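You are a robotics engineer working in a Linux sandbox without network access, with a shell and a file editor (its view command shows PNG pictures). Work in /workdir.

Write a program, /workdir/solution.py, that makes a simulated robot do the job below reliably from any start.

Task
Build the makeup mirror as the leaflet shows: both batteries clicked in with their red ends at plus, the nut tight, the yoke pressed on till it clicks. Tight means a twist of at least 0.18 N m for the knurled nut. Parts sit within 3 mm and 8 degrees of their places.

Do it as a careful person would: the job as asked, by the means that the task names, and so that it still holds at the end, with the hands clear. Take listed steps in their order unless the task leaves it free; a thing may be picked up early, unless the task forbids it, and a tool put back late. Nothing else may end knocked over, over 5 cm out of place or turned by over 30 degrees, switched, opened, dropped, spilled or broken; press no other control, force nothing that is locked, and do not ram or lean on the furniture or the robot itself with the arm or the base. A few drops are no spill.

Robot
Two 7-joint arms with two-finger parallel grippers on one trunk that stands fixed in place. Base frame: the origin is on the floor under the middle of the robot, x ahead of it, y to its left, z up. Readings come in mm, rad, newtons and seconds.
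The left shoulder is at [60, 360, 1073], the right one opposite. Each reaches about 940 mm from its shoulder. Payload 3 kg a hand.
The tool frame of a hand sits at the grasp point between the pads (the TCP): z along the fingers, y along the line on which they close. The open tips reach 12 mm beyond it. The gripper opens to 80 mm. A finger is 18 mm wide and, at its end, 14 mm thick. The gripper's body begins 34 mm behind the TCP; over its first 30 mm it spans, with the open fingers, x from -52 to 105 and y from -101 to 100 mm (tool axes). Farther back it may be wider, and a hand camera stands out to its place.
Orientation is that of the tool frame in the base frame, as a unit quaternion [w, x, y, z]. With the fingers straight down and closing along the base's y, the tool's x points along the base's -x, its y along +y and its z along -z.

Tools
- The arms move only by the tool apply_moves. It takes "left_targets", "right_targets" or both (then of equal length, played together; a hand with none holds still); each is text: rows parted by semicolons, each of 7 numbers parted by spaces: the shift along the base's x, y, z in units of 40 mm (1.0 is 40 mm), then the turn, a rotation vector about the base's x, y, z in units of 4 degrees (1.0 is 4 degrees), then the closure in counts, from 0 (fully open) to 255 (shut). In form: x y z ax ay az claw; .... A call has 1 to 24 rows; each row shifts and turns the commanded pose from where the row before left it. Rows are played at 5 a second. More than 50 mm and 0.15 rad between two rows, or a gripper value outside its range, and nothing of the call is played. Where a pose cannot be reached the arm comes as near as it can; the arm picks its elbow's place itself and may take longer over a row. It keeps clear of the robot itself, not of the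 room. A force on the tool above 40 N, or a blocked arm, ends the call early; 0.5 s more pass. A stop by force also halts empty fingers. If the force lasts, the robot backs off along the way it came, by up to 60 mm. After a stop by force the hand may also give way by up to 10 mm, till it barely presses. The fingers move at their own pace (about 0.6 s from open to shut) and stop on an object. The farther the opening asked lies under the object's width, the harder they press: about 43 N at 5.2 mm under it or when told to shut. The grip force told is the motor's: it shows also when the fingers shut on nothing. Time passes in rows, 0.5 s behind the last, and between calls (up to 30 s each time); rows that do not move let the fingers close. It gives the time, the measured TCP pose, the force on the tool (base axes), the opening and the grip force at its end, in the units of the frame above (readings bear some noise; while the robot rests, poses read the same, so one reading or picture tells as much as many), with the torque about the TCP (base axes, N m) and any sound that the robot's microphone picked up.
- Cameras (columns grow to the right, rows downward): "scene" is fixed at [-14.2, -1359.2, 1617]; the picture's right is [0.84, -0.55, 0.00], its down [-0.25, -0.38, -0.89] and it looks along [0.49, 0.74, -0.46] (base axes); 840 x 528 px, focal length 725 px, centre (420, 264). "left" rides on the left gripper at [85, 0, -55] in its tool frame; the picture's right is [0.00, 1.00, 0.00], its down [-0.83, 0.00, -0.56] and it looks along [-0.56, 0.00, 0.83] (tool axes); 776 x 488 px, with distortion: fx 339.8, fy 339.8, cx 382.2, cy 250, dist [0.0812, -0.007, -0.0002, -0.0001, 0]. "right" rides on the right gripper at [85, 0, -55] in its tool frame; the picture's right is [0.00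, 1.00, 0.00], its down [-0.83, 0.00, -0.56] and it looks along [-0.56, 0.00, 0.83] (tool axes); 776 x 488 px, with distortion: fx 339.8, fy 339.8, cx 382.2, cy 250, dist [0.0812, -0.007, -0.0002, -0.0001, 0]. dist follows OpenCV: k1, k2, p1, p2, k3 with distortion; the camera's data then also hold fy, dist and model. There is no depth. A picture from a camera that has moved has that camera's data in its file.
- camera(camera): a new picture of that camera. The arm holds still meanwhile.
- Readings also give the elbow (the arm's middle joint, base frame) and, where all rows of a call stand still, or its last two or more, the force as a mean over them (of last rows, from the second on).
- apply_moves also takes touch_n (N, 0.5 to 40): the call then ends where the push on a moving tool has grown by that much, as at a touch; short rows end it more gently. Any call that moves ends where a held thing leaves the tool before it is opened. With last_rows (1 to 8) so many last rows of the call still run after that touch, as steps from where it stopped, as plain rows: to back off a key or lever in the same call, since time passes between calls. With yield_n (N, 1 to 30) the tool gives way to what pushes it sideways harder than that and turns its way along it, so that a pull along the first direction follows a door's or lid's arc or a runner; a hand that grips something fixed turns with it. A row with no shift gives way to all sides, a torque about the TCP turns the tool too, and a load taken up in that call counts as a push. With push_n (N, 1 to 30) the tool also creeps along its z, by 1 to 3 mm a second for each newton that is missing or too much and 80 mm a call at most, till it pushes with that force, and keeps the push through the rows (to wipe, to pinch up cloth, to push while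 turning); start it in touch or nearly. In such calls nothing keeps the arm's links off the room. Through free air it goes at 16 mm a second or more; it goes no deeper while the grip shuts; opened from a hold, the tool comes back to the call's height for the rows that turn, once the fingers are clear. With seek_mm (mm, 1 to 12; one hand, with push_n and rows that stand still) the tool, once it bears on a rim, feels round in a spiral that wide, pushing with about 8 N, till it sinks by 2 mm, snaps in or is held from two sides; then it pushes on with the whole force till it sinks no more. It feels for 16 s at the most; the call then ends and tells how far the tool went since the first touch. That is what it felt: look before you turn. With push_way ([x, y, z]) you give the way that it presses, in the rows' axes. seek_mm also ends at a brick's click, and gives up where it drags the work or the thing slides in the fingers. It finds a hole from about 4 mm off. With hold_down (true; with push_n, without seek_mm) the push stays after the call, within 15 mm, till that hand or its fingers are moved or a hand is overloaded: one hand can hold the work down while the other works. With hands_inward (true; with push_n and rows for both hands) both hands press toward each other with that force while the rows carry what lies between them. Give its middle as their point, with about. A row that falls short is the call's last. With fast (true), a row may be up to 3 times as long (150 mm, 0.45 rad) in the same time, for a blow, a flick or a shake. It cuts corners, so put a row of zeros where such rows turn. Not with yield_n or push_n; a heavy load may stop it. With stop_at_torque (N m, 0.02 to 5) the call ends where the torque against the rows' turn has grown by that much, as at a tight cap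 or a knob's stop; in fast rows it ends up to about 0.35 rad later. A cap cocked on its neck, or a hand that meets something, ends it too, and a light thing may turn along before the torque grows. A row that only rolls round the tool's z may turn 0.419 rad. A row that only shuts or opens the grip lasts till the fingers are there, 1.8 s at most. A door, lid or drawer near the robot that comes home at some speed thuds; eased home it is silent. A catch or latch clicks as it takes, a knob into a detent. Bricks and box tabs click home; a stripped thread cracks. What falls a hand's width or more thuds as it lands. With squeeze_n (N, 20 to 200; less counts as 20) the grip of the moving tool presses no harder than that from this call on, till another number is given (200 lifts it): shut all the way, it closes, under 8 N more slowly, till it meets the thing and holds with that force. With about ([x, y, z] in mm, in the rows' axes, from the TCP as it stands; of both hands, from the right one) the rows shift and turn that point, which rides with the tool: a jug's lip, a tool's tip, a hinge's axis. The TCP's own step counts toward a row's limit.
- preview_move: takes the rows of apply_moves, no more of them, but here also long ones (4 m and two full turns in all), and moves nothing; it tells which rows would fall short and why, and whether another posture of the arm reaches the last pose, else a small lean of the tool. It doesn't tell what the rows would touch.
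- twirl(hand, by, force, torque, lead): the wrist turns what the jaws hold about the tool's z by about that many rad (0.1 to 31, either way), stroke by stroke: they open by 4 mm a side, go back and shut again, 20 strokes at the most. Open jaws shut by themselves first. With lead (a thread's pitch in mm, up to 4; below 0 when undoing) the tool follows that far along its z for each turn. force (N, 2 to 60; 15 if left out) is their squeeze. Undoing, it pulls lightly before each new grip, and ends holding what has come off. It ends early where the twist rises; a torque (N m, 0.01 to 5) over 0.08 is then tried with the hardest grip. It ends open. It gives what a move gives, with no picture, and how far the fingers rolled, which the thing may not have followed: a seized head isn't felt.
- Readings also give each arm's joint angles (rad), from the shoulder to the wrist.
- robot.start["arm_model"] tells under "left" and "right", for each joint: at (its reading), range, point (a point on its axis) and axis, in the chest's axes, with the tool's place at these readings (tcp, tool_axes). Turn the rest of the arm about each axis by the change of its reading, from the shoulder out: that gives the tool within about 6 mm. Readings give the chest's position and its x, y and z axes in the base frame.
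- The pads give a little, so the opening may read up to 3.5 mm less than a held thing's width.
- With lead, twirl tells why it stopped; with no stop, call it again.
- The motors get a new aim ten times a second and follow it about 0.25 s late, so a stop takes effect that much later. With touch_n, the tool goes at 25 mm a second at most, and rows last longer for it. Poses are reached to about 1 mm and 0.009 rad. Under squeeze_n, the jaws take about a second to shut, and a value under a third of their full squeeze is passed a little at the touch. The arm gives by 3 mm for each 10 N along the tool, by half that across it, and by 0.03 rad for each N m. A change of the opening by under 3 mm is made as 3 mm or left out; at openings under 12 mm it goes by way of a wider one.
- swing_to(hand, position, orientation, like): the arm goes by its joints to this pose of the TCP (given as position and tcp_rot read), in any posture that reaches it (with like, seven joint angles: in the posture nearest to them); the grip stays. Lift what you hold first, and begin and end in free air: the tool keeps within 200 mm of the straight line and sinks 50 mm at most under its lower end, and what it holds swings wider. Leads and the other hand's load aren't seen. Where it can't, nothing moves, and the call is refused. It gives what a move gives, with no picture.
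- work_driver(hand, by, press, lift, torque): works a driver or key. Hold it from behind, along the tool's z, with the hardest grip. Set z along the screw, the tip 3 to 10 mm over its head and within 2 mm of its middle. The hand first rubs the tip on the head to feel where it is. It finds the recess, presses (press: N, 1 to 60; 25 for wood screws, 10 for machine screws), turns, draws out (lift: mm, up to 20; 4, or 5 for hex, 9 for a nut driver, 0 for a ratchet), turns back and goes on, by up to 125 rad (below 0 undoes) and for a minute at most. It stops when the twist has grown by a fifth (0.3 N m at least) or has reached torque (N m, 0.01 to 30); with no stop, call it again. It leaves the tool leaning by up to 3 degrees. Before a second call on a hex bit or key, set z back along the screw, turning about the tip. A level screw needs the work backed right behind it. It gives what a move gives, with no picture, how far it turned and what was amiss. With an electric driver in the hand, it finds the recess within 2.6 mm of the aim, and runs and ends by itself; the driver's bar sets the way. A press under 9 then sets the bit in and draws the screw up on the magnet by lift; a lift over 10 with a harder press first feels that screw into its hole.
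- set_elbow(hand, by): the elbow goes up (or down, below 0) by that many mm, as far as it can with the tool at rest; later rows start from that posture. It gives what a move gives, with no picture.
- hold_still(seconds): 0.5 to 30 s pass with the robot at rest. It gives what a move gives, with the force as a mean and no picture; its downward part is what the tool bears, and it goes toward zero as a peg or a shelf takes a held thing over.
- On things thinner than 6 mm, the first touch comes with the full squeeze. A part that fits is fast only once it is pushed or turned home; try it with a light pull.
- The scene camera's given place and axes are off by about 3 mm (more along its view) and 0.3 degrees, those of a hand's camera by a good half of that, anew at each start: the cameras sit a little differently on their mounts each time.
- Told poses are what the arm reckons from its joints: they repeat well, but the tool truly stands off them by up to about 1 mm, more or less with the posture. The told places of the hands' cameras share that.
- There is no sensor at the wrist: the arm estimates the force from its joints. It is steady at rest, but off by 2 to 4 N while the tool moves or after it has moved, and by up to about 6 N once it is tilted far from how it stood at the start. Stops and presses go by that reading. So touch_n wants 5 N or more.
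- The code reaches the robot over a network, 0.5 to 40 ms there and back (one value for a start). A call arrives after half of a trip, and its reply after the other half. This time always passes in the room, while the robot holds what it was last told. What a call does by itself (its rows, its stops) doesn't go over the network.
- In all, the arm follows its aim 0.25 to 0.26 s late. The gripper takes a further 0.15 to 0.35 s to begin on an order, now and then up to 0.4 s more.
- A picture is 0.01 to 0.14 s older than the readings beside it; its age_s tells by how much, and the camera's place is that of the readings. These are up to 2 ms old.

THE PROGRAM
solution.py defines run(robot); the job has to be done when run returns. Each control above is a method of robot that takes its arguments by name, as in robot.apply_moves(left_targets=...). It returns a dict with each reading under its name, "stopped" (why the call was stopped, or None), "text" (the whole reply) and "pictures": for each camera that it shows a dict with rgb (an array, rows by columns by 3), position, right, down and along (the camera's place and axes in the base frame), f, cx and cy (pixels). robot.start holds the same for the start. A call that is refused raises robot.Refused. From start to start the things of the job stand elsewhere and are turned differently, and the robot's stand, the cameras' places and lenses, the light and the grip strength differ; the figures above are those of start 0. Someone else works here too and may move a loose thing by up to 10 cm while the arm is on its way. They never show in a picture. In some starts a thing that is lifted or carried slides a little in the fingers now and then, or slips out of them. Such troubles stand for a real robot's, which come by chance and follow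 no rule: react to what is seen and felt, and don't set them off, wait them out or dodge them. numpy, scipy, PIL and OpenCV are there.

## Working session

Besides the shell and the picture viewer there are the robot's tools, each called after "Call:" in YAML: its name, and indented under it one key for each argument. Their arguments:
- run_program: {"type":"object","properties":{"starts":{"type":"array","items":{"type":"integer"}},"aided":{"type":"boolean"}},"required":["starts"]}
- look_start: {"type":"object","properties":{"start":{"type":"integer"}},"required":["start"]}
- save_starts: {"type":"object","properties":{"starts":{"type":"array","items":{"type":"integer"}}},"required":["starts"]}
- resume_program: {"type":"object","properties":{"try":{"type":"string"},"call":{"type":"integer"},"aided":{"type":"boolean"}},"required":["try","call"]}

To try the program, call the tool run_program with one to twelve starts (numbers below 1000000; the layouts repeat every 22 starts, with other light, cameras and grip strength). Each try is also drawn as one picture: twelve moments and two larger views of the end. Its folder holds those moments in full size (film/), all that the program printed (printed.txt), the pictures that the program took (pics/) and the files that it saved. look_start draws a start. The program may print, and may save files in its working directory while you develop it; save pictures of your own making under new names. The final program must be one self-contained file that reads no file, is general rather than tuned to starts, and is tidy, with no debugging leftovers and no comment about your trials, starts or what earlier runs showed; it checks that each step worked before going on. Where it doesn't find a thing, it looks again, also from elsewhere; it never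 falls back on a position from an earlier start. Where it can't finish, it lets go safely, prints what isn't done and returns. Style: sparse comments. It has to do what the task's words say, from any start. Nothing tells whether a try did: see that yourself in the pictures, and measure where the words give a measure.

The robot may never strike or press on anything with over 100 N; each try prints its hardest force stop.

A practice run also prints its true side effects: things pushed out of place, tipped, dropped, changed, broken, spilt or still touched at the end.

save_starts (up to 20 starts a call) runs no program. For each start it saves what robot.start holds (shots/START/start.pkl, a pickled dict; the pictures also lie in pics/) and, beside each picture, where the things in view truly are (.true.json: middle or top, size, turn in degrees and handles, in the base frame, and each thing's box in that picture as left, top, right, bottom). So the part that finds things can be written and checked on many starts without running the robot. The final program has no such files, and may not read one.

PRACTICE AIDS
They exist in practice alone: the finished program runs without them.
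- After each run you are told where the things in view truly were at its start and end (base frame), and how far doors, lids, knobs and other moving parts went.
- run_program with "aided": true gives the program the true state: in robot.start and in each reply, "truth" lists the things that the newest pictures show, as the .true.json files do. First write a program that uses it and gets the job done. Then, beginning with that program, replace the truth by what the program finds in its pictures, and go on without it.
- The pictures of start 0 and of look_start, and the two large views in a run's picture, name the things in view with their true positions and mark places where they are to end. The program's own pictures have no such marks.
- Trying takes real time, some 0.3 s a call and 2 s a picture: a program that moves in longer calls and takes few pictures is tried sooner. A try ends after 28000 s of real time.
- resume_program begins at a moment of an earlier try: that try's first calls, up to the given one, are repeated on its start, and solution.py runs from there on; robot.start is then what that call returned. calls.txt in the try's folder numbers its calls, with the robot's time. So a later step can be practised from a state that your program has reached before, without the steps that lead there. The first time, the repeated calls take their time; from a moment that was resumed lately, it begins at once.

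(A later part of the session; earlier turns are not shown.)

```bash
cd /workdir; sed -n 421,810p dev/src/d_job.py; cat dev/src/e_run.py dev/src/x1.py dev/src/z_debug.py
```

```text
                pushed, pose, shift = plan
                log('shove', pushed, f1(pose[:3, 3]), f1(shift))  #D
                self.aim, arm.opening = pose, OPEN
                self.travel(lifted(pose, 70), pose)
                self.lost.update((key, pushed))
                arm.jaws(0)
                arm.go(lifted(pose, 25), step=20, touch_n=10)
                arm.go(pose, step=5, within=1.2, touch_n=10)
                arm.move(shifted(pose, shift), 5, touch_n=14 if pushed == key else 25)
                self.loose[pushed] = shifted(self.loose[pushed], (arm.pose - pose)[:3, 3] - 10 * unit(shift))
                arm.move(shifted(arm.pose, -6 * unit(shift)))
                arm.rise(60)
                break
        self.lost.add(key)
        raise Trouble(f"the {kind(key)} could not be gripped where it was")

    def plan_slide(self, goal):
        """The cost and the grip on a post of the head's rest that is easiest for sliding it to the goal."""
        points, own = self.obstacles("head", "head rest"), np.r_[SKINS["head rest"], SKINS["head"]]
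        rest = self.loose["head rest"]
        return min((Plan(sum(self.effort(self.right, T @ grip, 27, points, apply(T, own), 1.5) for T in (rest, goal)), grip)
                    for grip in POST_GRIPS), key=first)

    def slide_rest(self, goal):
        """Slides the head's rest over the table, with the head if that is on it."""
        self.use(self.right)
        arm, loaded = self.right, "head" in self.loose
        cost, grip = self.plan_slide(goal)
        if cost == math.inf:
            raise Trouble("the head's rest is out of reach")
        self.lost.update(["head"] * loaded)
        back = stand(0, 0, -45)
        self.aim, arm.opening = self.loose["head rest"] @ grip, OPEN
        self.travel(self.aim @ back, self.aim, goal @ grip, goal @ grip @ back)
        self.measure("head rest", arm.look(), 15)
        self.lost.add("head rest")
        pose = frame((*self.loose["head rest"][:2, 3], LAID_OUT["head"].pose[2, 3]), turn(Z, heading(self.loose["head rest"][:, 0])))
        try:
            arm.opening = 27
            arm.go(pose @ grip @ stand(0, 0, -20), step=10, within=1.2)
            arm.go(pose @ grip, step=5, within=1.2, touch_n=10)
            if abs(arm.jaws(0) - 17) > 3:
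                raise Trouble("the grip on the head's rest failed")
            arm.go(shifted(frame((*goal[:2, 3], pose[2, 3]), turn(Z, heading(goal[:, 0]))) @ grip, 0.5 * Z), step=8)
            self.loose["head rest"] = arm.pose @ inv(grip)
        finally:
            arm.jaws(27)
            arm.move(arm.pose @ back, 10)
        arm.jaws(OPEN)
        self.measure("head rest", arm.look(), 20)
        self.note("head" if loaded else "head rest", self.loose["head rest"])

    def pull_rest(self, targets):
        """Slides the head's rest toward the robot, no farther than the hand needs to take the head."""
        rest = self.loose["head rest"]
        if self.rest_home is None:
            self.rest_home = rest
        nearby = cKDTree(self.obstacles("head", "head rest")[:, :2])
        inward, options = unit((self.right.shoulder - rest[:3, 3]) * (1, 1, 0)), [(math.inf, None)]
        for distance, aside in itertools.product(range(30, 221, 15), (0, -25, 25, -50, 50)):
            goal = shifted(rest, distance * turn(Z, aside) @ inward)
            swept = np.concatenate([apply(shifted(rest, k * (goal - rest)[:3, 3]), SKINS["head rest"]) for k in (0.3, 0.65, 1)])
            if nearby.query(swept[:, :2])[0].min() > 12 and self.plan_slide(goal)[0] < math.inf:
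                self.loose["head rest"] = goal
                options.append((self.plan_fetch("head", goal, targets).cost, goal))
                self.loose["head rest"] = rest
                if options[-1][0] < 10:
                    break
        goal = min(options, key=first)[1]
        if goal is None:
            raise Trouble("the head is out of reach")
        log('rest goes by', f1((goal - rest)[:2, 3]), len(options))  #D
        self.slide_rest(goal)

    def fetch(self, keys, seats):
        """Has the right hand take one of the parts, so that it can be put at one of the seats in the base."""
        targets = [self.base @ seat for seat in seats]
        if self.held:
            self.look()
            if self.arm is self.right and self.grip.fits and self.choose(targets) is not None:
                return
            self.put_aside()
        self.locate(keys)
        for moves_left in (3, 2, 1, 0):
            self.use(self.right)
            (_, grip), key = min(((self.plan_fetch(key, self.loose[key], targets), key) for key in keys), key=lambda option: option[0].cost)
            if grip:
                return self.pick(key, grip)
            if moves_left and key == "head" and gap(self.loose[key], self.loose["head rest"])[0] < 5:
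                self.pull_rest(targets)
            elif moves_left:
                self.bring_closer(key, targets)
        raise Trouble(f"the {kind(key)} cannot be gripped where it is")

    def align(self, seats, above, aside=0.0):
        """Brings the held part exactly over one of its seats, that much above it; gives the seat and the hand's pose there.

        On the way it stops higher up, and that far aside, to see the base."""
        arm, name, clearance = self.arm, kind(self.held), self.gauge(self.arm, self.load)

        def lookout(pose):
            spots = [shifted(pose, (above + 22) * Z + aside * turn(Z, heading(pose[:, 0]) + angle) @ X) for angle in (180, 135, -135, 90, -90)]
            return max(spots, key=lambda T: min(clearance(T), arm.slack(T) + 10, 20))

        target = self.choose([self.base @ seat for seat in seats])
        if target is None:
            raise Trouble(f"the {name} cannot be put on as it is held")
        seat, pose, off = inv(self.base) @ target, target @ inv(self.hold), (arm.pose @ self.hold - target)[:3, 3]
        self.aim = pose
        if name in ROUND and norm(off[:2]) < 5 and off[2] < above - 8:
            return seat, shifted(arm.pose, -off[2] * Z)
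        for _ in range(3):
            self.travel(lookout(pose), pose)
            self.check_base(self.see_base())
            before, pose = pose, self.base @ seat @ inv(self.hold)
            if max(gap(before, pose)) < 5:
                break
        if gap(arm.pose, pose)[1] > 10:
            self.travel(lookout(pose), pose)
        arm.go(shifted(pose, (above + 22) * Z), step=20)
        arm.go(shifted(pose, (above + 8) * Z), step=20, touch_n=10)
        arm.go(shifted(pose, above * Z), step=20, within=1.0, touch_n=10)
        return seat, pose

    def press_home(self, over):
        """Presses with the shut fingertips, which touch the part at that pose; tells whether it clicked."""
        arm = self.right
        if norm((arm.pose - over)[:3, 3]) > 25:
            arm.opening = 40
            self.travel(shifted(over, 30 * Z))
        else:
            arm.rise(max(10, over[2, 3] - arm.pose[2, 3] + 5))
        arm.go(shifted(over, 11 * Z), within=1)
        arm.jaws(0)
        arm.lower(14, 6, 2)
        arm.press()
        log('click', arm.clicked, 'height %.1f' % (arm.pose[2, 3] - over[2, 3]))  #D
        arm.rise(15)
        return arm.clicked

    def recover(self):
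        """Frees the hand after a mishap, and notes the pose that it was after and a part that it has lost."""
        arm = self.arm
        arm.reading = self.robot.hold_still(seconds=1.0)
        if self.aim is not None and not (self.slipped and self.grip.fits):
            self.mishaps.append(self.aim)
        if self.slipped:
            key = self.release(0)
            self.loose[key] = frame((*self.loose[key][:2, 3], TABLE))
        if not self.held:
            arm.jaws(min(OPEN, arm.width + 14))
        if arm.pose[2, 3] < TABLE + 260:
            arm.move(shifted(arm.pose, (10 if self.held in ROUND else 30) * Z) if self.held else lifted(arm.pose, 30), 10)

    def start_afresh(self):
        self.arm.untwist()
        if self.held:
            self.put_aside()

    def let_go(self):
        """Empties the hand: onto a free place if it can, else onto whatever is below."""
        try:
            self.put_aside()
        except Trouble:
            self.recover()
        if self.held:
            self.arm.lower(self.arm.pose[2, 3] - TABLE, 7)
            self.release(18)
            self.arm.rise(45)


# ---------------------------------------------------------------- the steps

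PITCH = 1.75
TWIST = 0.32


class Job(Handler):
    def __init__(self, robot):
        super().__init__(robot)
        self.rest_home = None

    def set_base(self):
        """Reads the base, and shifts or turns it a little where the hand could not work on it."""
        if self.held and self.held not in BATTERIES:
            self.put_aside()
        self.read_base()
        if self.has("cover") or self.handy(self.base, self.obstacles("base"), 3):
            return
        if self.held:
            self.put_aside()
        points, base = self.obstacles("base"), self.base
        nearby = cKDTree(points[:, :2])
        for x, y, angle in sorted(grid_of(range(-160, 161, 10), range(-160, 161, 10), range(-45, 46, 5)), key=lambda v: norm(v * (1, 1, 1.5))):
            place = frame(base[:3, 3] + (x, y, 0), turn(Z, angle) @ base[:3, :3])
            if nearby.query(place[:2, 3])[0] > 75 and self.handy(place, points, 16) and self.is_bare(place[:3, 3], 75, nearby):
                log('base goes by', x, y, angle)  #D
                grip = self.plan_fetch("base", base, [place]).grip
                if grip:
                    self.pick("base", grip)
                    self.put_down(place, [place])
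                    return self.read_base()
                break
        raise Trouble("the base is out of reach")

    def put_battery(self):
        arm, keys = self.right, [key for key in BATTERIES if key in self.loose or key in self.lost or key == self.held]
        taken = [T[1, 3] for name, T in self.fitted if name == "battery"]
        slots = [stand(0, y, PARTS["battery"].seat) for y in (-SLOT, SLOT) if y not in taken]
        if not self.held:
            self.locate(keys)
        key, slot = next(((key, slot) for key in keys for slot in slots if self.lies_on(key, slot, 9)), (None, None))
        if key is None:
            seats = [shifted(slot, 11 * Z) @ spin for slot in slots for spin in ROLLED]
            self.fetch(keys, seats)
            slot = stand(0, self.align(seats, 5)[0][1, 3].round(), PARTS["battery"].seat)
            arm.lower(14, 6, 2)
            key = self.release(8)
        self.press_home(self.base @ slot @ grip_at(7, 10, -12, math.copysign(90, slot[1, 3])))
        arm.opening = OPEN
        arm.rise(50)
        view = arm.look()
        self.check_seat(key, slot, view)
        minus, plus = (view.sample("red", apply(self.base @ slot, grid_of((15 * end, 19 * end), 0, 0))) for end in SIDES)
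        log('red ends', f2((minus, plus)))  #D
        if minus > plus + 0.3:
            self.lost.add(key)
            raise Trouble("the battery lies the wrong way round")
        self.count_in(key, slot)

    def thread_on(self, name):
        """Lowers the cover, the column or the nut over the rod; the nut stays on top of the thread."""
        arm, height = self.right, PARTS[name].seat + (10 if name == "nut" else 0)
        seat = stand(0, 0, height)
        self.locate([name])
        if not self.lies_on(name, seat):
            seats = [seat @ spin for spin in ANY_YAW]
            self.fetch([name], seats)
            pose = self.align(seats, 113 - height, 110 if name == "cover" else 0)[1]
            self.set_in(pose)
            if name == "nut" and arm.pose[2, 3] < pose[2, 3] - 4.5:
                # Only its underside catches on the thread.
                self.hold = self.first_hold = self.hold @ FLIPS["nut"]
                arm.rise(36, 6)
                raise Trouble("the nut is upside down")
            self.release(18)
            arm.rise(124 - height)
            arm.jaws(OPEN)
        self.check_seat(name, seat, self.see_base())
        self.count_in(name, seat)

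    def stroke_nut(self, yaw, firmly):
        """Turns the nut by one stroke of the wrist; gives the angle and whether the twist stopped it."""
        arm, nut = self.right, self.fitted[-1][1]
        arm.spin((yaw - tilt_and_yaw(arm.pose)[1] + 20) % 360 - 20)
        arm.go(stand(*self.base[:2, 3], TABLE + nut[2, 3] + 14, hand(yaw)), within=1)
        if abs(arm.jaws(0) - PARTS["nut"].grips[0].width) > 2.5:
            raise Trouble("the grip on the nut failed")
        start = tilt_and_yaw(arm.pose)[1]
        stopped = arm.spin(-280, 5, stop_at_torque=TWIST, push_n=20, push_way=[0, 0, -1]) if firmly else arm.spin(-280)
        angle = (start - tilt_and_yaw(arm.pose)[1] + 20) % 360 - 20
        nut[2, 3] = max(PARTS["nut"].seat, nut[2, 3] - PITCH * angle / 360)
        arm.jaws(44)
        log('turned %.0f' % angle, 'to %.1f' % nut[2, 3])  #D
        if stopped and "torque" not in stopped:
            raise Trouble(stopped)
        return angle, bool(stopped)

    def screw_nut(self):
        """Runs the nut down, then turns it, with the base pressed down, till the twist stops two strokes running."""
        arm, nut, seat = self.right, self.fitted[-1][1], PARTS["nut"].seat
        yaw = heading(self.base[:3, 3] - arm.shoulder) - arm.roll_range[0] - 20
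        arm.opening = 44
        self.travel(stand(*self.base[:2, 3], TABLE + 140, hand(yaw)))
        self.check_base(arm.look())
        note_nut(self)  #D
        while nut[2, 3] > seat + 2.4:
            self.stroke_nut(yaw, False)
        stopped = tight = False
        for _ in range(7):
            stopped_before, (angle, stopped) = stopped, self.stroke_nut(yaw, True)
            tight = stopped_before and stopped and angle < 45
            if tight:
                break
        arm.rise(45)
        arm.jaws(OPEN)
        view = arm.look()
        note_nut(self)  #D
        self.check_base(view)
        fits = [fit(NUT, self.base @ stand(0, 0, seat + up), [view], np.array([0.5, 0.5, 3, 0.5, 0.5, 0.1])) for up in (0, 5, 10)]
        height = (inv(self.base) @ best(fits)[0])[2, 3]
        log('nut height %.1f' % height, 'tight', tight)  #D
        if height > seat + 3:
            nut[2, 3] = height
        if height > seat + 3 or not tight:
            raise Trouble("the nut is not tight")

    def put_yoke(self):
        arm, seats = self.right, [shifted(spin, PARTS["yoke"].seat * Z) for spin in HALF_TURN]
        if not self.held:
            self.locate(["yoke"])
        seat = next((seat for seat in seats if self.lies_on("yoke", seat, 6)), None)
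        if seat is None:
            self.fetch(["yoke"], seats)
            seat, pose = self.align(seats, 19)
            self.set_in(pose)
            self.release(18)
            self.loose["base"] = shifted(self.base, (arm.pose - pose)[:3, 3] * (0.5, 0.5, 0))
        overs = [self.base @ seat @ grip_at(32.5, 0, yaw=yaw) for yaw in (-21, 21, 159, 201)]
        clicked = self.press_home(min((over for over in overs if arm.slack(over) > -10), key=lambda over: gap(over, arm.pose)[1], default=overs[0]))
        arm.rise(70)
        arm.jaws(OPEN)
        self.check_seat("yoke", seat, arm.look())
        if not clicked:
            raise Trouble("the yoke did not click")
        self.count_in("yoke", seat)

    def put_head(self):
        arm, seats = self.right, [shifted(spin, PARTS["head"].seat * Z) for spin in HALF_TURN]
        self.locate(["head"])
        seat = next((seat for seat in seats if self.lies_on("head", seat)), None)
        if seat is None:
            self.fetch(["head"], seats)
            seat, pose = self.align(seats, 20)
            self.set_in(pose, 4)
            self.release(30)
            arm.rise(45)
            arm.jaws(OPEN)
        self.check_seat("head", seat, self.see_base())
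        self.count_in("head", seat)

    def put_rest_back(self):
        if self.rest_home is not None:
            self.locate(["head rest"])
            if self.loose["head rest"][:3, 0] @ self.rest_home[:3, 0] < 0:
                self.rest_home = self.rest_home @ HALF_TURN[1]
            self.slide_rest(self.rest_home)
            distance, angle = gap(self.loose["head rest"], self.rest_home)
            if distance > 25 or angle > 15:
                raise Trouble("the head's rest is not back in its place")

    def attempt(self, title, step):
        """Tries a step till it works, freeing the hand and looking again after each mishap."""
        for failures in range(10):
            self.aim = None
            try:
                if failures in (4, 7):
                    self.start_afresh()
                if "base" in self.lost and step not in (self.set_base, self.let_go, self.park):
                    self.set_base()
                step()
                return True
            except (Trouble, self.robot.Refused) as trouble:
                print(f"{title}: {str(trouble)[:70]}")
                log('TROUBLE', title, trouble)  #D
                self.recover()
        return False

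    def steps(self):
        return [("looking over the table", self.survey), ("readying the base", self.set_base),
                ("the first battery", self.put_battery), ("the second battery", self.put_battery),
                *[(f"the {name}", functools.partial(self.thread_on, name)) for name in ROUND],
                ("tightening the nut", self.screw_nut), ("reading the blade", self.read_base), ("the yoke", self.put_yoke),
                ("the mirror head", self.put_head), ("putting the head's rest back", self.put_rest_back)]


def work(job, steps):
    try:
        while steps and job.attempt(*steps[0]):
            save_state(job, steps[0][0])  #D
            steps.pop(0)
    except Exception as error:
        print(f"{steps[0][0]}: {error!r}")
        log(traceback.format_exc())  #D
    if steps:
        save_state(job, 'gave up')  #D
        print("Not done:", ", ".join(title for title, _ in steps))
    else:
        print("The mirror is built.")
    if job.held:
        job.attempt("letting go", job.let_go)
    job.attempt("clearing the hand", job.park)


def run(robot):
    job = Job(robot)
    work(job, job.steps())

def run(robot):
    robot=Counting(robot); job=Job(robot); t=_time.time()
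    rng=np.random.default_rng(int(abs(robot.start['right_position'][0])*10)+SEED)
    for n in STRESS: DROPS[n]=[rng.uniform(*SPAN)]
    try: work(job, job.steps())
    except Exception: log(traceback.format_exc()); print(traceback.format_exc()[-400:])
    log('real time %.0f'%(_time.time()-t)); dump()
STRESS=(); SPAN=(.15,.95); SEED=3


import pickle, traceback, time as _time
def extra(r): return [l[:120] for l in r['text'].split('\n') if not l.startswith(('left','right','chest','time','head pan','stops so'))]
def f1(v): return '('+' '.join('%.1f'%x for x in np.ravel(v))+')'
def f2(v): return '('+' '.join('%.2f'%x for x in np.ravel(v))+')'
CALLS=[0]; JOINTS=[]; FITS=[]; VIEWS=[]; STATES={}
def log(*a):
    with open('log.txt','a') as f: print('[%d]'%CALLS[0],*a,file=f)
def log_move(arm,goal,n,options):
    e=arm.pose[:3,3]-goal[:3,3]
    log('  mv',arm.side[0],'t%.0f'%arm.reading['time_s'],n,f1(arm.pose[:3,3]),'y%.0f'%tilt_and_yaw(arm.pose)[1],'e',f1(e),'%.1f'%gap(arm.pose,goal)[1],'F',f1(arm.read('ft_force')),'Tz %.2f'%arm.read('wrist_torque')[2],'w%.1f'%arm.width,' '.join('%s=%s'%kv for kv in options.items()),extra(arm.reading) or '')
TN=dict(leaflet='mirror leaflet',base='mirror base',head='mirror head',yoke='yoke',cover='battery cover',battery='battery',nut='knurled nut',column='column')
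MID=dict(base=54.5,cover=19.5,column=12.5,nut=6,yoke=45.5,head=0,battery=0,leaflet=0)
def note_pose(tag,key,T,robot):
    if 'rest' in key: return log(tag,key,f1(T[:3,3]),'%.1f'%heading(T[:,0]),[(t['centre'],t['yaw'],t['tilt']) for t in robot.truth if t['name']=='mirror rest'])
    n=key.split()[0]; c=apply(T,MID[n]*Z); t=[t for t in robot.truth if t['name']==TN[n]]; s=''
    if t and n!='leaflet':
        t=min(t,key=lambda t:norm(c-t['centre'])); s='err '+f1(c-t['centre'])+('' if n in ROUND else ' yaw %.1f'%((heading(T[:,0])-t['yaw']+90)%180-90))
    log(tag,key,f1(T[:3,3]),'%.1f'%heading(T[:,0]),s)
def note_view(view,arm):
    view.call=CALLS[0]; VIEWS.append(dict(call=CALLS[0],side=arm.side,pose=view.pose,tool=view.tool,width=arm.width,at=view.picture['position'],truth=arm.robot.truth))
    log('look',arm.side[0],'|'.join('%s %s y%d t%d'%(t['name'].split()[-1],f1(t['centre']).replace('.0',''),t['yaw'],t['tilt']) for t in arm.robot.truth if 'rest' not in t['name'] and 'leaf' not in t['name'] and norm(np.array(t['centre'])-view.tool[:3,3])<170))
def note_fit(name,view,T0,T,share,solids=None):
    FITS.append(dict(name=name,call=getattr(view,'call',0),T0=T0,T=T,share=share))
def dump():
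    pickle.dump(dict(joints=JOINTS,fits=FITS,views=VIEWS,states=STATES),open('dbg.pkl','wb'))
def save_state(job,tag):
    STATES[tag]=pickle.loads(pickle.dumps(dict(call=CALLS[0],job={k:(tuple(v) if k=='grip' and v else v) for k,v in job.__dict__.items() if k not in('robot','left','right','views','arm')},active=job.arm.side,views=[(v.picture,v.pose,v.tool) for v in job.views] if tag.startswith('looking') else None,arms={a.side:dict(wood=a.wood,calibrated=a.calibrated,told_mount=a.told_mount,mount=a.mount,opening=a.opening,shoulder=a.shoulder,roll_range=a.roll_range) for a in(job.left,job.right)})))
    log('=====',tag)
def note_nut(job):
    y={t['name']:t['yaw'] for t in job.robot.truth}
    if 'knurled nut' in y and 'mirror base' in y: log('nut rel %.0f'%((y['mirror base']-y['knurled nut'])%360),'base',y['mirror base'])
DROPS={}
def drop_test(job,poses):
    n=job.held and kind(job.held)
    if DROPS.get(n) and len(poses)>6:
        k=max(1,round(DROPS[n].pop(0)*len(poses))); arm=job.arm; arm.play(poses[:k]); arm.jaws(min(80,arm.width+12)); arm.jaws(0); log('DROPPED',n,f1(arm.pose[:3,3])); raise Trouble('dropped on purpose')
    return poses
class Counting:
    def __init__(s,r): s._r=r; s.start=r.start; s.Refused=r.Refused; s.truth=r.start.get('truth',[])
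    def __getattr__(s,n):
        f=getattr(s._r,n)
        def g(**k):
            CALLS[0]+=1; r=f(**k)
            if 'right_joint angles' in r: JOINTS.append({k:v for k,v in r.items() if k.split('_',1)[-1] in ('position','tcp_rot','joint angles','elbow')}|dict(call=CALLS[0]))
            if r.get('truth'): s.truth=r['truth']
            return r
        return g
def resumed(robot,run,tag,root=None):
    st=pickle.load(open('/workdir/runs/%s/dbg.pkl'%run,'rb'))['states'][tag]
    job=Job.__new__(Job); job.robot=robot; job.mishaps=[]; job.aim=None; job.__dict__.update(st['job']); CALLS[0]=st['call']; job.grip=job.grip and Grip(*job.grip)
    for side in('left','right'):
        a=Arm.__new__(Arm); a.robot=robot; a.side=side; a.clicked=False; a.__dict__.update(st['arms'][side]); setattr(job,side,a)
    job.arm=getattr(job,st['active']); job.views=[View(*v) for v in pickle.load(open('/workdir/runs/%s/dbg.pkl'%(root or run),'rb'))['states']['looking over the table']['views']]
    r=robot.hold_still(seconds=0.5); job.left.reading=job.right.reading=r
    return job
```

```bash
cd /workdir; ls runs | tail -30; cat dev/lg dev/sm; cat dev/dv.py; dev/lg 042_start50 'the first battery' 200 | head -70
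```

```text
036_start7
037_start12
038_start23
038_start24
038_start27
038_start33
038_start36
038_start37
038_start41
038_start42
039_start36
040_start23
040_start25
040_start26
040_start28
040_start29
040_start31
040_start32
040_start34
041_start28
042_start44
042_start48
042_start49
042_start50
042_start53
042_start57
042_start59
042_start60
042_start61
042_start63
#!/bin/bash
# lg RUN [from-pattern] : compact log
d=$(ls -d /workdir/runs/$1*|head -1)
sed -n "/${2:-.}/,\$p" $d/log.txt | sed -E "s/ \(right hand\)| \(left hand\)//; s/the force on the tool changed by as much as was asked.*/touch/; s/(look .).*(\|[^|]*)$/\1 ..\2/; s/push_way=\[0, 0, -1\]//" | cut -c1-${3:-170}
#!/bin/bash
# sm RUN : per-start summary
for d in /workdir/runs/$1*; do echo "== $(basename $d)"; grep -E "${2:-TROUBLE|Traceback|Error|poor|real time|click|left to go|seat |wall|base goes|confirm|turn 0}" $d/log.txt | grep -v " mv " | sed -E 's/ \([0-9. -]+\) [-0-9.]+ err/ err/' | cut -c1-110 | tr '\n' ';' | sed 's/;\[/; [/g'; echo; done
# dev: load the views of a run with truth
import sys,glob,json,pickle,os; sys.path.insert(0,'/workdir/dev')
import off, numpy as np, cv2
from PIL import Image
m=off.load(); m.log=lambda *a:None
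globals().update({k:v for k,v in m.__dict__.items() if not k.startswith('__')})
np.set_printoptions(precision=2,suppress=True,linewidth=170)
def rundir(run): return sorted(glob.glob('/workdir/runs/%s'%run) or glob.glob('/workdir/runs/%s*'%run))[0]
def pic(f):
    p=json.load(open(f[:-4]+'.json')); p['rgb']=np.array(Image.open(f).convert('RGB')); return p
class Run:
    def __init__(s,run):
        s.dir=rundir(run); s.d=pickle.load(open(s.dir+'/dbg.pkl','rb'))
        s.files=[(f[:-5]+'.png',json.load(open(f))) for f in sorted(glob.glob(s.dir+'/pics/*.json')) if 'scene' not in f and 'true' not in f]
        s.calls={v['call']:v for v in s.d['views']}
    def view(s,call):
        v=s.calls[call]; c=[(f,j) for f,j in s.files if v['side'] in os.path.basename(f)]
        f=min(c,key=lambda fj:norm(np.array(fj[1]['position'])-v['at'])+1e-4*abs(int(os.path.basename(fj[0])[:3])-call))[0]
        V=View(pic(f),v['pose'],v['tool'],[(fingers(v['width']),v['tool'])]); V.truth=v['truth']; V.file=f; V.width=v['width']; V.call=call; return V
    def fits(s,name=None): return [f for f in s.d['fits'] if name is None or f['name'].startswith(name)]
def overlay(v,items,size=500,pad=1.2,rot=True,dots=True):
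    Q=[]
    for solids,T in items:
        eye=apply(inv(T),v.eye); W=apply(T,outline(solids,eye,norm(eye)/90)[0]); Q.append(v.project(W[v.sees(W)]))
    q=np.concatenate(Q)
    if len(q)==0: return np.zeros((size,size,3),np.uint8)
    mid=(q.min(0)+q.max(0))/2; k=size/(max((q.max(0)-q.min(0)).max(),30)*pad)*(-1 if rot else 1)
    M=np.array([[k,0,size/2-k*mid[0]],[0,k,size/2-k*mid[1]]])
    im=cv2.warpAffine(v.picture['rgb'],M,(size,size),flags=cv2.INTER_CUBIC)
    if dots:
      for p in q@M[:,:2].T+M[:,2]: cv2.circle(im,(int(round(p[0]*8)),int(round(p[1]*8))),8,(0,255,0),-1,cv2.LINE_AA,3)
    return im
def show(ims,cols=2,out='/tmp/a.png'):
    ims=list(ims)
    while len(ims)%cols: ims.append(np.zeros_like(ims[0]))
    Image.fromarray(np.vstack([np.hstack(ims[i:i+cols]) for i in range(0,len(ims),cols)])).save(out)
[76] ===== the first battery
[78] plan right battery 1 10.2 w 49.5 yaw 8 tilt 0 yaw -101 tilt 10
[80] way False False 0 32 [905. 905. 905. 905. 905. 905. 905.]
[81]   mv r t101 20 (620.3 73.5 830.7) y8 e (0.4 -0.2 0.2) 0.2 F (1.2 -0.6 -0.7) Tz -0.10 w79.5  
[82] look r ..|battery (620 74 755) y-82 t9
[82] measure 0.84 battery 1 (620.8 73.8 752.6) -81.3 err (0.8 -0.2 -2.4) yaw 0.7
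[83]   mv r t102 5 (620.4 73.9 782.5) y9 e (-0.4 0.1 -0.0) 0.0 F (1.1 -0.9 0.2) Tz -0.11 w79.5  
[84] look r ..|battery (620 74 755) y-82 t9
[84] measure 0.77 battery 1 (621.1 74.2 752.4) -81.3 err (1.1 0.2 -2.6) yaw 0.7
[85]   mv r t104 2 (620.4 73.9 782.4) y9 e (0.0 0.0 -0.1) 0.0 F (1.1 -0.9 0.2) Tz -0.11 w58.6  
[86]   mv r t106 7 (620.7 74.2 760.9) y9 e (-0.4 -0.0 0.4) 0.0 F (0.8 -0.8 0.6) Tz -0.10 w58.6 touch_n=10 
[87]   mv r t107 2 (620.8 74.3 761.0) y9 e (0.1 0.1 0.1) 0.2 F (0.4 -1.2 2.9) Tz -0.17 w49.6  
[88]   mv r t109 5 (620.2 74.1 784.9) y9 e (-0.6 -0.2 -1.1) 0.0 F (0.5 -0.4 -0.4) Tz -0.07 w49.6  
[89] look r ..|battery (619 74 779) y-82 t9
[89] hold battery 0.88 0.88 (0.4 0.3 -0.2 0.2 0.4 0.6) (0.5 0.4 -0.3 0.3 0.8 0.7)
[89] held battery (620.1 74.3 776.8) -81.8 err (1.1 0.3 -2.2) yaw 0.2
[92] way False False 0 18 [790. 790. 790. 790. 775. 835. 895. 895. 895.]
[93]   mv r t113 22 (770.8 -197.1 890.5) y-101 e (1.4 -0.2 78.5) 0.3 F (1.7 -0.3 0.6) Tz -0.06 w39.7  ['heard: thud', 'stopped in row 18: the held thing left the tool; the commanded pose is now the me
[93] TROUBLE the second battery stopped in row 18: the held thing left the tool; the commanded pose is now the measured one
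[95]   mv r t116 2 (770.6 -197.0 890.7) y-101 e (0.0 0.0 0.0) 0.0 F (0.9 -0.3 0.7) Tz 0.00 w49.6  
[96]   mv r t117 2 (770.7 -197.0 890.8) y-101 e (0.1 0.0 0.1) 0.0 F (1.0 -0.3 1.0) Tz 0.00 w63.5  ['heard: thud']
[97]   mv r t119 5 (770.1 -197.3 920.4) y-101 e (-0.5 -0.3 -0.4) 0.0 F (0.7 -0.9 0.4) Tz -0.11 w63.5  
[98] way False False 0 32 [923. 936. 951. 964. 966.]
[99]   mv r t121 9 (718.1 -122.1 966.8) y-54 e (0.5 0.3 0.4) 0.0 F (2.0 -0.7 0.0) Tz -0.07 w79.5  
[100] look r 
[101] way False False 0 32 [967. 970. 973. 976. 978. 979.]
[102]   mv r t124 11 (721.8 -201.6 979.0) y6 e (0.7 -0.3 0.3) 0.2 F (1.6 0.6 0.1) Tz -0.05 w79.5  
[103] look r 
[104] way False False 0 32 [979. 979. 976. 973. 970. 967.]
[105]   mv r t127 11 (734.1 -278.8 965.5) y66 e (-0.1 0.2 -0.9) 0.1 F (3.4 -0.3 1.8) Tz 0.02 w79.5  
[106] look r 
[106] sightings battery 0.30 (783.5 -142.8 763.4) z1.00 0.30 (779.6 -140.6 768.3) z0.92 0.28 (779.4 -140.6 768.5) z-0.15 0.26 (779.1 -140.6 769.2) z-0.99
[107] way False False 0 32 [966. 966. 966. 966. 966. 966.]
[108]   mv r t134 11 (824.0 -269.6 966.2) y126 e (-0.6 -0.1 -0.2) 0.2 F (0.3 -0.3 0.7) Tz 0.00 w79.5  
[109] look r 
[110] way False False 0 32 [966. 967. 968. 970. 971. 972. 973. 974. 975. 976. 977. 979. 980. 981.
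 982. 983. 984.]
[112]   mv r t142 34 (765.5 -207.4 985.1) y-114 e (-0.2 0.6 1.5) 0.3 F (0.6 -0.8 1.0) Tz -0.06 w79.5  
[113] look r 
[113] sightings battery 0.29 (781.4 -138.7 754.8) z1.00 0.28 (779.8 -140.7 765.4) z-0.96 0.28 (780.2 -140.1 765.3) z0.44 0.28 (779.7 -140.6 765.6) z-0.00
[114] way False False 0 32 [985. 984. 975. 966. 956. 947. 937. 927. 918. 908. 905. 905.]
[115]   mv r t154 23 (757.2 -157.9 889.6) y40 e (0.1 -0.3 0.6) 0.3 F (1.4 0.7 0.3) Tz -0.02 w79.5  
[116] look r ..|battery (780 -141 767) y168 t37
[116] confirm 0.43 0.54
[116] note battery 1 (785.4 -138.0 755.5) 168.5 err (5.4 3.0 -11.5) yaw 0.5
[116] shoves [(2, 'base', '(-122.2 44.5)'), (7, 'base', '(-99.6 83.6)'), (15, 'base', '(-68.9 57.9)'), (18, 'base', '(-45.0 77.9)')]
[118] shove base (856.8 -199.0 757.0) (-122.2 44.5 0.0)
[120] way False False 0 32 [905. 905. 905. 905. 905. 905. 905. 905. 905. 905. 905. 905.]
[122]   mv r t170 27 (857.4 -200.3 826.9) y-110 e (0.6 -1.3 -0.1) 0.4 F (-0.3 1.1 1.5) Tz -0.17 w79.5  
[123]   mv r t172 2 (857.2 -200.0 826.5) y-110 e (-0.2 0.3 -0.4) 0.1 F (0.1 0.1 0.9) Tz -0.14 w0.0  
[124]   mv r t174 5 (856.8 -198.8 782.0) y-110 e (0.0 0.2 0.0) 0.2 F (0.1 0.6 2.0) Tz -0.10 w0.0 touch_n=10 
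[125]   mv r t176 8 (857.3 -198.6 756.7) y-110 e (0.5 0.4 -0.3) 0.4 F (0.3 2.1 0.1) Tz -0.24 w0.0 touch_n=10 
[127]   mv r t183 29 (736.7 -157.6 758.3) y-110 e (2.1 -3.0 1.3) 0.1 F (5.7 -2.1 2.8) Tz -0.01 w0.0 touch_n=25 
[128]   mv r t183 1 (740.4 -157.7 757.1) y-110 e (-1.9 2.0 -1.2) 0.2 F (0.2 0.3 0.7) Tz -0.09 w0.0  
[129]   mv r t185 5 (740.7 -157.5 817.0) y-110 e (0.3 0.2 -0.1) 0.2 F (0.3 0.8 -1.5) Tz -0.16 w0.0  
[129] TROUBLE the second battery the battery could not be gripped where it was
[131]   mv r t188 2 (740.8 -157.5 816.8) y-110 e (0.0 0.0 -0.1) 0.0 F (0.4 0.8 -1.7) Tz -0.15 w13.9  
[132]   mv r t189 6 (740.8 -157.8 846.9) y-110 e (-0.1 -0.3 0.1) 0.0 F (-0.7 1.3 1.3) Tz -0.14 w13.9  
[133] way False False 0 32 [905. 905. 905. 905. 920. 939. 957. 966.]
[134]   mv r t194 19 (580.8 -95.3 966.7) y-23 e (-0.2 0.1 0.3) 0.5 F (0.9 0.1 0.1) Tz 0.06 w80.0  
[135] look r 
[136] way False False 0 32 [967. 970. 974. 978. 982. 984.]
[137]   mv r t197 12 (675.0 -123.6 983.0) y36 e (-0.2 -0.1 -0.6) 0.3 F (1.0 -0.6 -0.5) Tz -0.06 w80.0  
[138] look r 
[139] way False False 0 32 [983. 982. 979. 976. 972. 968.]
[140]   mv r t200 12 (675.2 -221.0 967.1) y97 e (-0.0 0.6 0.7) 0.4 F (0.5 -0.1 0.4) Tz 0.02 w80.0  
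[141] look r 
[141] sightings base 0.41 (664.9 -133.3 737.3) z1.00
[142] way False False 0 32 [967. 961. 928. 905.]
[143]   mv r t202 7 (653.4 -161.1 888.6) y67 e (0.4 -0.5 -0.1) 0.2 F (0.6 0.9 0.6) Tz 0.03 w80.0  
```

```bash
cd /workdir; grep -v " mv \|way \|look " runs/042_start57/log.txt | sed -n '/tightening/,/===== the yoke/p' | cut -c1-130; grep -h "calib" runs/042_start*/log.txt | grep right; grep -h "turn 0" runs/04[02]_start*/log.txt | cut -c1-100 | awk '{print $3, $(NF)}' | tr '\n' ';'
```

```text
[332] ===== tightening the nut
[336] measure 0.67 base (745.1 -109.3 739.5) -100.4 err (-0.4 0.1 -0.0) yaw 15.6
[339] measure 0.82 base (746.2 -111.0 740.9) -100.3 err (0.7 -1.6 1.4) yaw 15.7
[339] turn 0.29 base (746.2 -111.0 740.9) -128.5 err (1.2 -2.0 1.4) yaw -12.5
[343] measure 0.86 base (748.6 -110.3 740.6) -100.4 err (3.2 -0.9 1.1) yaw 15.6
[343] turn 0.28 base (748.6 -110.3 740.6) -111.9 err (3.6 -1.3 1.1) yaw 4.1
 905. 905. 905. 905.]
[347] measure 0.87 base (746.8 -108.2 740.6) -100.5 err (1.4 1.3 1.1) yaw 15.5
[347] turn 0.29 base (746.8 -108.2 740.6) -112.2 err (1.8 0.8 1.1) yaw 3.8
[347] TROUBLE reading the blade the base's turn was not seen
[359] sightings cover 0.57 (746.1 -109.2 754.8) z1.00 0.07 (756.6 -115.4 756.1) z1.00 0.01 (523.7 83.7 756.0) z1.00
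[362] confirm 0.66 0.66
[362] note base (745.7 -110.0 740.8) -104.3 err (0.2 -0.6 1.3) yaw 11.7
[365] measure 0.68 base (745.5 -109.8 739.6) -104.3 err (-0.1 -0.4 0.1) yaw 11.7
[368] measure 0.82 base (746.3 -111.5 740.7) -104.4 err (0.8 -2.1 1.2) yaw 11.6
[368] turn 0.32 base (746.3 -111.5 740.7) -118.3 err (1.3 -2.5 1.2) yaw -2.3
[372] measure 0.87 base (748.7 -110.3 740.6) -104.6 err (3.3 -1.0 1.1) yaw 11.4
[372] turn 0.23 base (748.7 -110.3 740.6) -123.5 err (3.7 -1.3 1.1) yaw -7.5
 905. 905. 905. 905.]
[376] measure 0.88 base (746.8 -108.3 740.3) -104.7 err (1.3 1.2 0.8) yaw 11.3
[376] turn 0.31 base (746.8 -108.3 740.3) -119.9 err (1.8 0.7 0.8) yaw -3.9
[376] TROUBLE reading the blade the base's turn was not seen
[388] sightings cover 0.57 (745.5 -109.8 755.2) z1.00 0.09 (499.0 -85.0 756.6) z1.00 0.04 (517.2 -96.2 756.1) z1.00
[391] confirm 0.67 0.67
[391] note base (745.6 -110.0 740.6) -111.3 err (0.4 -0.6 1.1) yaw 4.7
[394] measure 0.70 base (745.5 -109.9 739.9) -111.5 err (-0.0 -0.5 0.4) yaw 4.5
[397] measure 0.87 base (746.3 -111.4 740.2) -111.9 err (0.8 -2.1 0.7) yaw 4.1
[397] turn 0.43 base (746.3 -111.4 740.2) -115.3 err (1.3 -2.4 0.7) yaw 0.7
[397] measure 0.88 base (746.2 -111.4 740.2) -115.1 err (0.8 -2.1 0.7) yaw 0.9
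[400] measure 0.71 base (745.2 -109.8 739.4) -115.5 err (-0.3 -0.5 -0.1) yaw 0.5
[403] measure 0.88 base (746.6 -111.2 740.8) -115.4 err (1.0 -1.9 1.3) yaw 0.6
[403] turn 0.30 base (746.6 -111.2 740.8) -127.5 err (1.6 -2.2 1.3) yaw -11.5
[407] measure 0.90 base (748.6 -110.1 740.4) -115.5 err (3.2 -0.8 0.9) yaw 0.5
[407] turn 0.24 base (748.6 -110.1 740.4) -123.3 err (3.6 -1.1 0.9) yaw -7.3
 905. 905. 905. 905.]
[411] measure 0.90 base (747.0 -108.3 740.2) -115.5 err (1.6 1.1 0.7) yaw 0.5
[411] turn 0.31 base (747.0 -108.3 740.2) -116.1 err (2.0 0.7 0.7) yaw -0.1
[411] TROUBLE reading the blade the base's turn was not seen
[423] sightings cover 0.53 (746.4 -108.8 754.5) z1.00 0.09 (742.7 -121.9 755.7) z1.00 0.06 (757.9 -112.4 756.0) z1.00
[426] confirm 0.63 0.62
[426] note base (745.7 -109.7 740.6) -114.9 err (0.4 -0.3 1.1) yaw 1.1
[429] measure 0.70 base (745.4 -109.8 739.5) -115.0 err (-0.1 -0.5 -0.0) yaw 1.0
[432] measure 0.88 base (746.1 -111.1 740.3) -114.8 err (0.7 -1.8 0.8) yaw 1.2
[432] turn 0.46 base (746.1 -111.1 740.3) -115.1 err (1.1 -2.1 0.8) yaw 0.9
[432] measure 0.88 base (746.1 -111.1 740.3) -114.9 err (0.7 -1.8 0.8) yaw 1.1
[435] measure 0.72 base (745.4 -109.7 739.3) -115.2 err (-0.1 -0.4 -0.2) yaw 0.8
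[438] measure 0.87 base (746.3 -110.9 740.6) -115.0 err (0.8 -1.6 1.1) yaw 1.0
[438] turn 0.32 base (746.3 -110.9 740.6) -113.7 err (1.3 -1.9 1.1) yaw 2.3
[442] measure 0.90 base (748.5 -109.6 741.0) -115.0 err (3.1 -0.3 1.5) yaw 1.0
[442] turn 0.31 base (748.5 -109.6 741.0) -116.3 err (3.5 -0.6 1.5) yaw -0.3
 905. 905. 905. 905.]
[446] measure 0.90 base (747.0 -108.3 740.7) -115.1 err (1.6 1.1 1.2) yaw 0.9
[446] turn 0.31 base (747.0 -108.3 740.7) -110.8 err (2.0 0.7 1.2) yaw 5.2
[446] TROUBLE reading the blade the base's turn was not seen
[460] sightings cover 0.55 (746.2 -109.3 755.0) z1.00 0.07 (756.0 -106.8 756.0) z1.00 0.04 (724.7 -126.5 756.3) z1.00
[463] confirm 0.63 0.63
[463] note base (745.9 -109.7 740.6) -115.5 err (0.5 -0.4 1.1) yaw 0.5
[466] measure 0.71 base (745.4 -109.8 739.6) -115.6 err (-0.1 -0.5 0.1) yaw 0.4
[469] measure 0.87 base (746.5 -111.0 741.0) -115.3 err (1.0 -1.7 1.5) yaw 0.7
[469] turn 0.33 base (746.5 -111.0 741.0) -112.9 err (1.5 -2.0 1.5) yaw 3.1
[473] measure 0.89 base (748.2 -110.0 740.2) -115.4 err (2.8 -0.7 0.7) yaw 0.6
[473] turn 0.30 base (748.2 -110.0 740.2) -120.7 err (3.2 -1.0 0.7) yaw -4.7
 905. 905. 905. 905.]
[477] measure 0.90 base (746.8 -108.3 740.7) -115.5 err (1.4 1.2 1.2) yaw 0.5
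[477] turn 0.45 base (746.8 -108.3 740.7) -113.4 err (1.8 0.7 1.2) yaw 2.6
[477] measure 0.89 base (746.8 -108.2 740.7) -113.6 err (1.5 1.1 1.2) yaw 2.4
[480] measure 0.69 base (745.3 -109.2 740.7) -113.7 err (-0.3 0.1 1.2) yaw 2.3
[483] measure 0.88 base (746.2 -111.2 741.0) -113.9 err (0.7 -1.9 1.5) yaw 2.1
[483] turn 0.33 base (746.2 -111.2 741.0) -109.1 err (1.2 -2.2 1.5) yaw 6.9
[487] measure 0.89 base (748.3 -110.0 740.7) -113.9 err (3.0 -0.6 1.2) yaw 2.1
[487] turn 0.21 base (748.3 -110.0 740.7) -124.4 err (3.3 -1.0 1.2) yaw -8.4
 905. 905. 905. 905.]
[491] measure 0.91 base (746.7 -108.3 740.3) -114.0 err (1.4 1.1 0.8) yaw 2.0
[491] turn 0.40 base (746.7 -108.3 740.3) -112.1 err (1.7 0.7 0.8) yaw 3.9
[491] measure 0.90 base (746.7 -108.3 740.3) -112.3 err (1.4 1.1 0.8) yaw 3.7
[491] ===== reading the blade
[493] plan right yoke 6.8 w 20.9 yaw -77 tilt 0 yaw 49 tilt 1
[497] measure 0.60 yoke (629.3 -369.5 750.9) 122.4 err (2.2 1.4 -0.6) yaw 0.4
[499] measure 0.48 yoke (628.7 -369.2 751.7) 122.1 err (1.5 1.8 0.2) yaw 0.1
[504] hold yoke 0.60 0.60 (0.2 0.2 0.6 0.9 -0.3 -0.8) (0.2 0.2 0.6 0.9 -0.3 -0.8)
[504] held yoke (629.9 -369.5 776.2) 115.2 err (1.3 1.8 -0.3) yaw -0.8
[509] hold yoke 0.60 0.60 (0.3 0.2 0.6 0.9 -0.4 -0.7) (0.4 0.2 0.6 1.0 -0.4 -0.7)
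[509] held yoke (745.4 -107.7 875.7) -112.6 err (-2.2 -2.4 -0.8) yaw -0.6
[509] measure 0.77 base (745.6 -110.6 740.2) -113.0 err (-0.0 -1.4 0.7) yaw 3.0
[513] left to go 1.2
[519] click True height 1.1
[523] measure 0.84 base (745.7 -110.3 740.2) -112.9 err (-0.0 -1.1 0.7) yaw 3.1
[523] seat yoke 0.70 (0.2 0.1 -0.0 -0.6 -0.4 0.1)
[523] note yoke (744.6 -110.3 834.1) -112.8 err (-0.4 -1.0 -0.4) yaw 0.2
[523] ===== the yoke
[8] calib right (2.01 -0.81 -0.48 0.16 -0.00 -0.06) 0.97
[8] calib right (2.17 -0.67 -1.30 -0.05 -0.00 0.10) 0.95
[8] calib right (0.20 0.93 -1.05 -0.04 -0.01 0.03) 0.94
[8] calib right (-3.58 0.91 3.20 0.05 -0.01 0.01) 0.96
[8] calib right (1.00 0.05 0.63 0.02 -0.00 -0.01) 0.93
[8] calib right (-0.26 1.28 -0.10 -0.06 -0.00 0.03) 0.95
[8] calib right (0.03 -1.20 -0.65 -0.09 -0.03 0.09) 0.91
[8] calib right (-0.16 -2.53 -0.24 0.07 -0.01 0.05) 0.96
[8] calib right (-2.08 -1.27 2.23 -0.15 0.00 0.12) 0.91
[8] calib right (1.36 -1.31 -1.06 0.03 0.00 0.05) 0.94
0.88 2.3;0.83 2.3;0.99 1.3;0.49 1.0;0.98 1.4;0.59 -2.0;0.85 1.7;0.39 -1.7;0.84 0.5;0.91 -0.0;0.87 2.7;0.69 2.0;0.62 -0.1;0.00 0.3;0.34 -1.8;0.65 -3.8;0.00 0.0;0.70 2.2;0.16 1.8;0.66 -2.2;0.59 0.2;0.26 2.2;0.84 1.8;0.54 0.1;0.82 1.4;0.79 1.4;0.76 0.1;0.42 -0.1;0.63 0.4;0.96 1.2;0.69 1.1;0.87 1.3;0.72 0.7;0.98 1.4;0.83 0.4;0.91 2.0;0.86 2.1;0.00 -0.3;0.34 1.7;0.68 1.8;0.24 1.7;0.64 -0.2;0.58 2.6;0.84 1.3;0.77 1.9;0.29 -12.5;0.28 4.1;0.29 3.8;0.32 -2.3;0.23 -7.5;0.31 -3.9;0.43 0.7;0.30 -11.5;0.24 -7.3;0.31 -0.1;0.46 0.9;0.32 2.3;0.31 -0.3;0.31 5.2;0.33 3.1;0.30 -4.7;0.45 2.6;0.33 6.9;0.21 -8.4;0.40 3.9;0.85 0.5;0.73 2.1;0.48 2.9;0.29 0.7;0.91 1.0;0.26 -67.7;0.88 0.5;0.67 0.2;0.94 2.1;0.81 1.0;0.57 0.3;0.72 1.8;0.80 2.2;0.51 2.8;
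```

```bash
cd /workdir; cat dev/slips.py; python3 dev/slips.py 2>&1 | tail -40
```

```text
import glob,re,sys
for f in sorted(glob.glob('/workdir/runs/%s*/log.txt'%(sys.argv[1] if len(sys.argv)>1 else '0'))):
    L=open(f).read().split('\n'); grip=None
    for i,l in enumerate(L):
        if ' mv ' not in l: 
            if 'TROUBLE' in l and 'slipped out' in l or 'slid in the' in l: print(f.split('/')[-2],l[:90])
            continue
        t=int(re.search(r' t(\d+)',l)[1]); 
        if 'left the tool' in l or ('passed its limit' in l and 'touch_n' not in l):
            # find the rise after the last grip
            j=i
            while j>0 and not ('touch_n=10' in L[j-2] and ' mv ' in L[j-1] and re.search(r't\d+ 2 \(',L[j-1])): j-=1
            t0=int(re.search(r' t(\d+)',L[j-1])[1]) if j else -1
            z0=float(re.search(r'\(\S+ \S+ (\S+)\)',L[j-1])[1]) if j else 0; p=re.search(r'\((\S+) (\S+) (\S+)\)',l); p0=re.search(r'\((\S+) (\S+) (\S+)\)',L[j-1]) if j else p
            tr=next((x for x in L[i:i+3] if 'TROUBLE' in x),'')
            print(f.split('/')[-2],tr.split('TROUBLE')[-1].split(' stopped')[0],'dt',t-t0,'dz %.0f'%(float(p[3])-z0),'dxy %.0f'%(((float(p[1])-float(p0[1]))**2+(float(p[2])-float(p0[2]))**2)**.5),re.search(r'row \d+',l)[0],'LIMIT' if 'limit' in l else '')
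025_start5  the cover dt 4 dz 83 dxy 94 row 6 
025_start5  the nut dt 4 dz 90 dxy 193 row 12 
026_start6  the second battery dt 5 dz 138 dxy 181 row 15 
027_start11  dt 3 dz 125 dxy 0 row 4 
027_start11  the nut dt 2 dz 25 dxy 0 row 5 
027_start14  the column dt 1 dz 24 dxy 0 row 5 
027_start14  dt 4 dz 148 dxy 0 row 6 
027_start14  the nut dt 4 dz 143 dxy 0 row 6 
028_start11 [221] TROUBLE the mirror head the head slid in the fingers
028_start11  the mirror head dt 2 dz 25 dxy 1 row 5 
028_start16  the first battery dt 3 dz 138 dxy 2 row 6 
028_start9  readying the base dt 4 dz 56 dxy 37 row 4 
028_start9 [48] TROUBLE readying the base the base slipped out
032_start1  readying the base dt 1 dz 18 dxy 1 row 5 LIMIT
032_start1  the nut dt 2 dz 26 dxy 0 row 5 
032_start16  the first battery dt 3 dz 27 dxy 57 row 7 
032_start16  the yoke dt 1 dz 25 dxy 0 row 5 
033_start2  the second battery dt 6 dz 54 dxy 301 row 19 
033_start2  the column dt 4 dz 104 dxy 74 row 6 
033_start4  the first battery dt 4 dz 83 dxy 248 row 11 
033_start4  the second battery dt 7 dz 105 dxy 281 row 20 
034_start21  the yoke dt 3 dz 52 dxy 18 row 3 
034_start6  the column dt 5 dz 42 dxy 225 row 10 
036_start10  the column dt 4 dz 90 dxy 14 row 6 
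036_start4  the second battery dt 4 dz 28 dxy 165 row 8 
036_start4  the cover dt 2 dz 24 dxy 0 row 5 
036_start4  the nut dt 4 dz 21 dxy 109 row 5 
038_start41  the first battery dt 1 dz 25 dxy 0 row 5 
038_start42  the mirror head dt 1 dz 25 dxy 1 row 5 
038_start42  the mirror head dt 2 dz 25 dxy 1 row 5 
038_start42  the mirror head dt 4 dz 29 dxy 6 row 3 
040_start32  the first battery dt 3 dz 28 dxy 95 row 7 
040_start32  the cover dt 1 dz 24 dxy 0 row 5 
042_start48  the cover the cover slid in the fingers dt 2 dz 25 dxy 0 row 1 
042_start48 [94] TROUBLE the cover the cover slid in the fingers
042_start50  the second battery dt 6 dz 130 dxy 310 row 18 
042_start53  the first battery dt 10 dz 131 dxy 165 row 9 
042_start53  the nut dt 1 dz 25 dxy 1 row 5 
042_start59  the first battery dt 1 dz 24 dxy 0 row 5 
042_start59  the first battery dt 4 dz 126 dxy 119 row 7 
```

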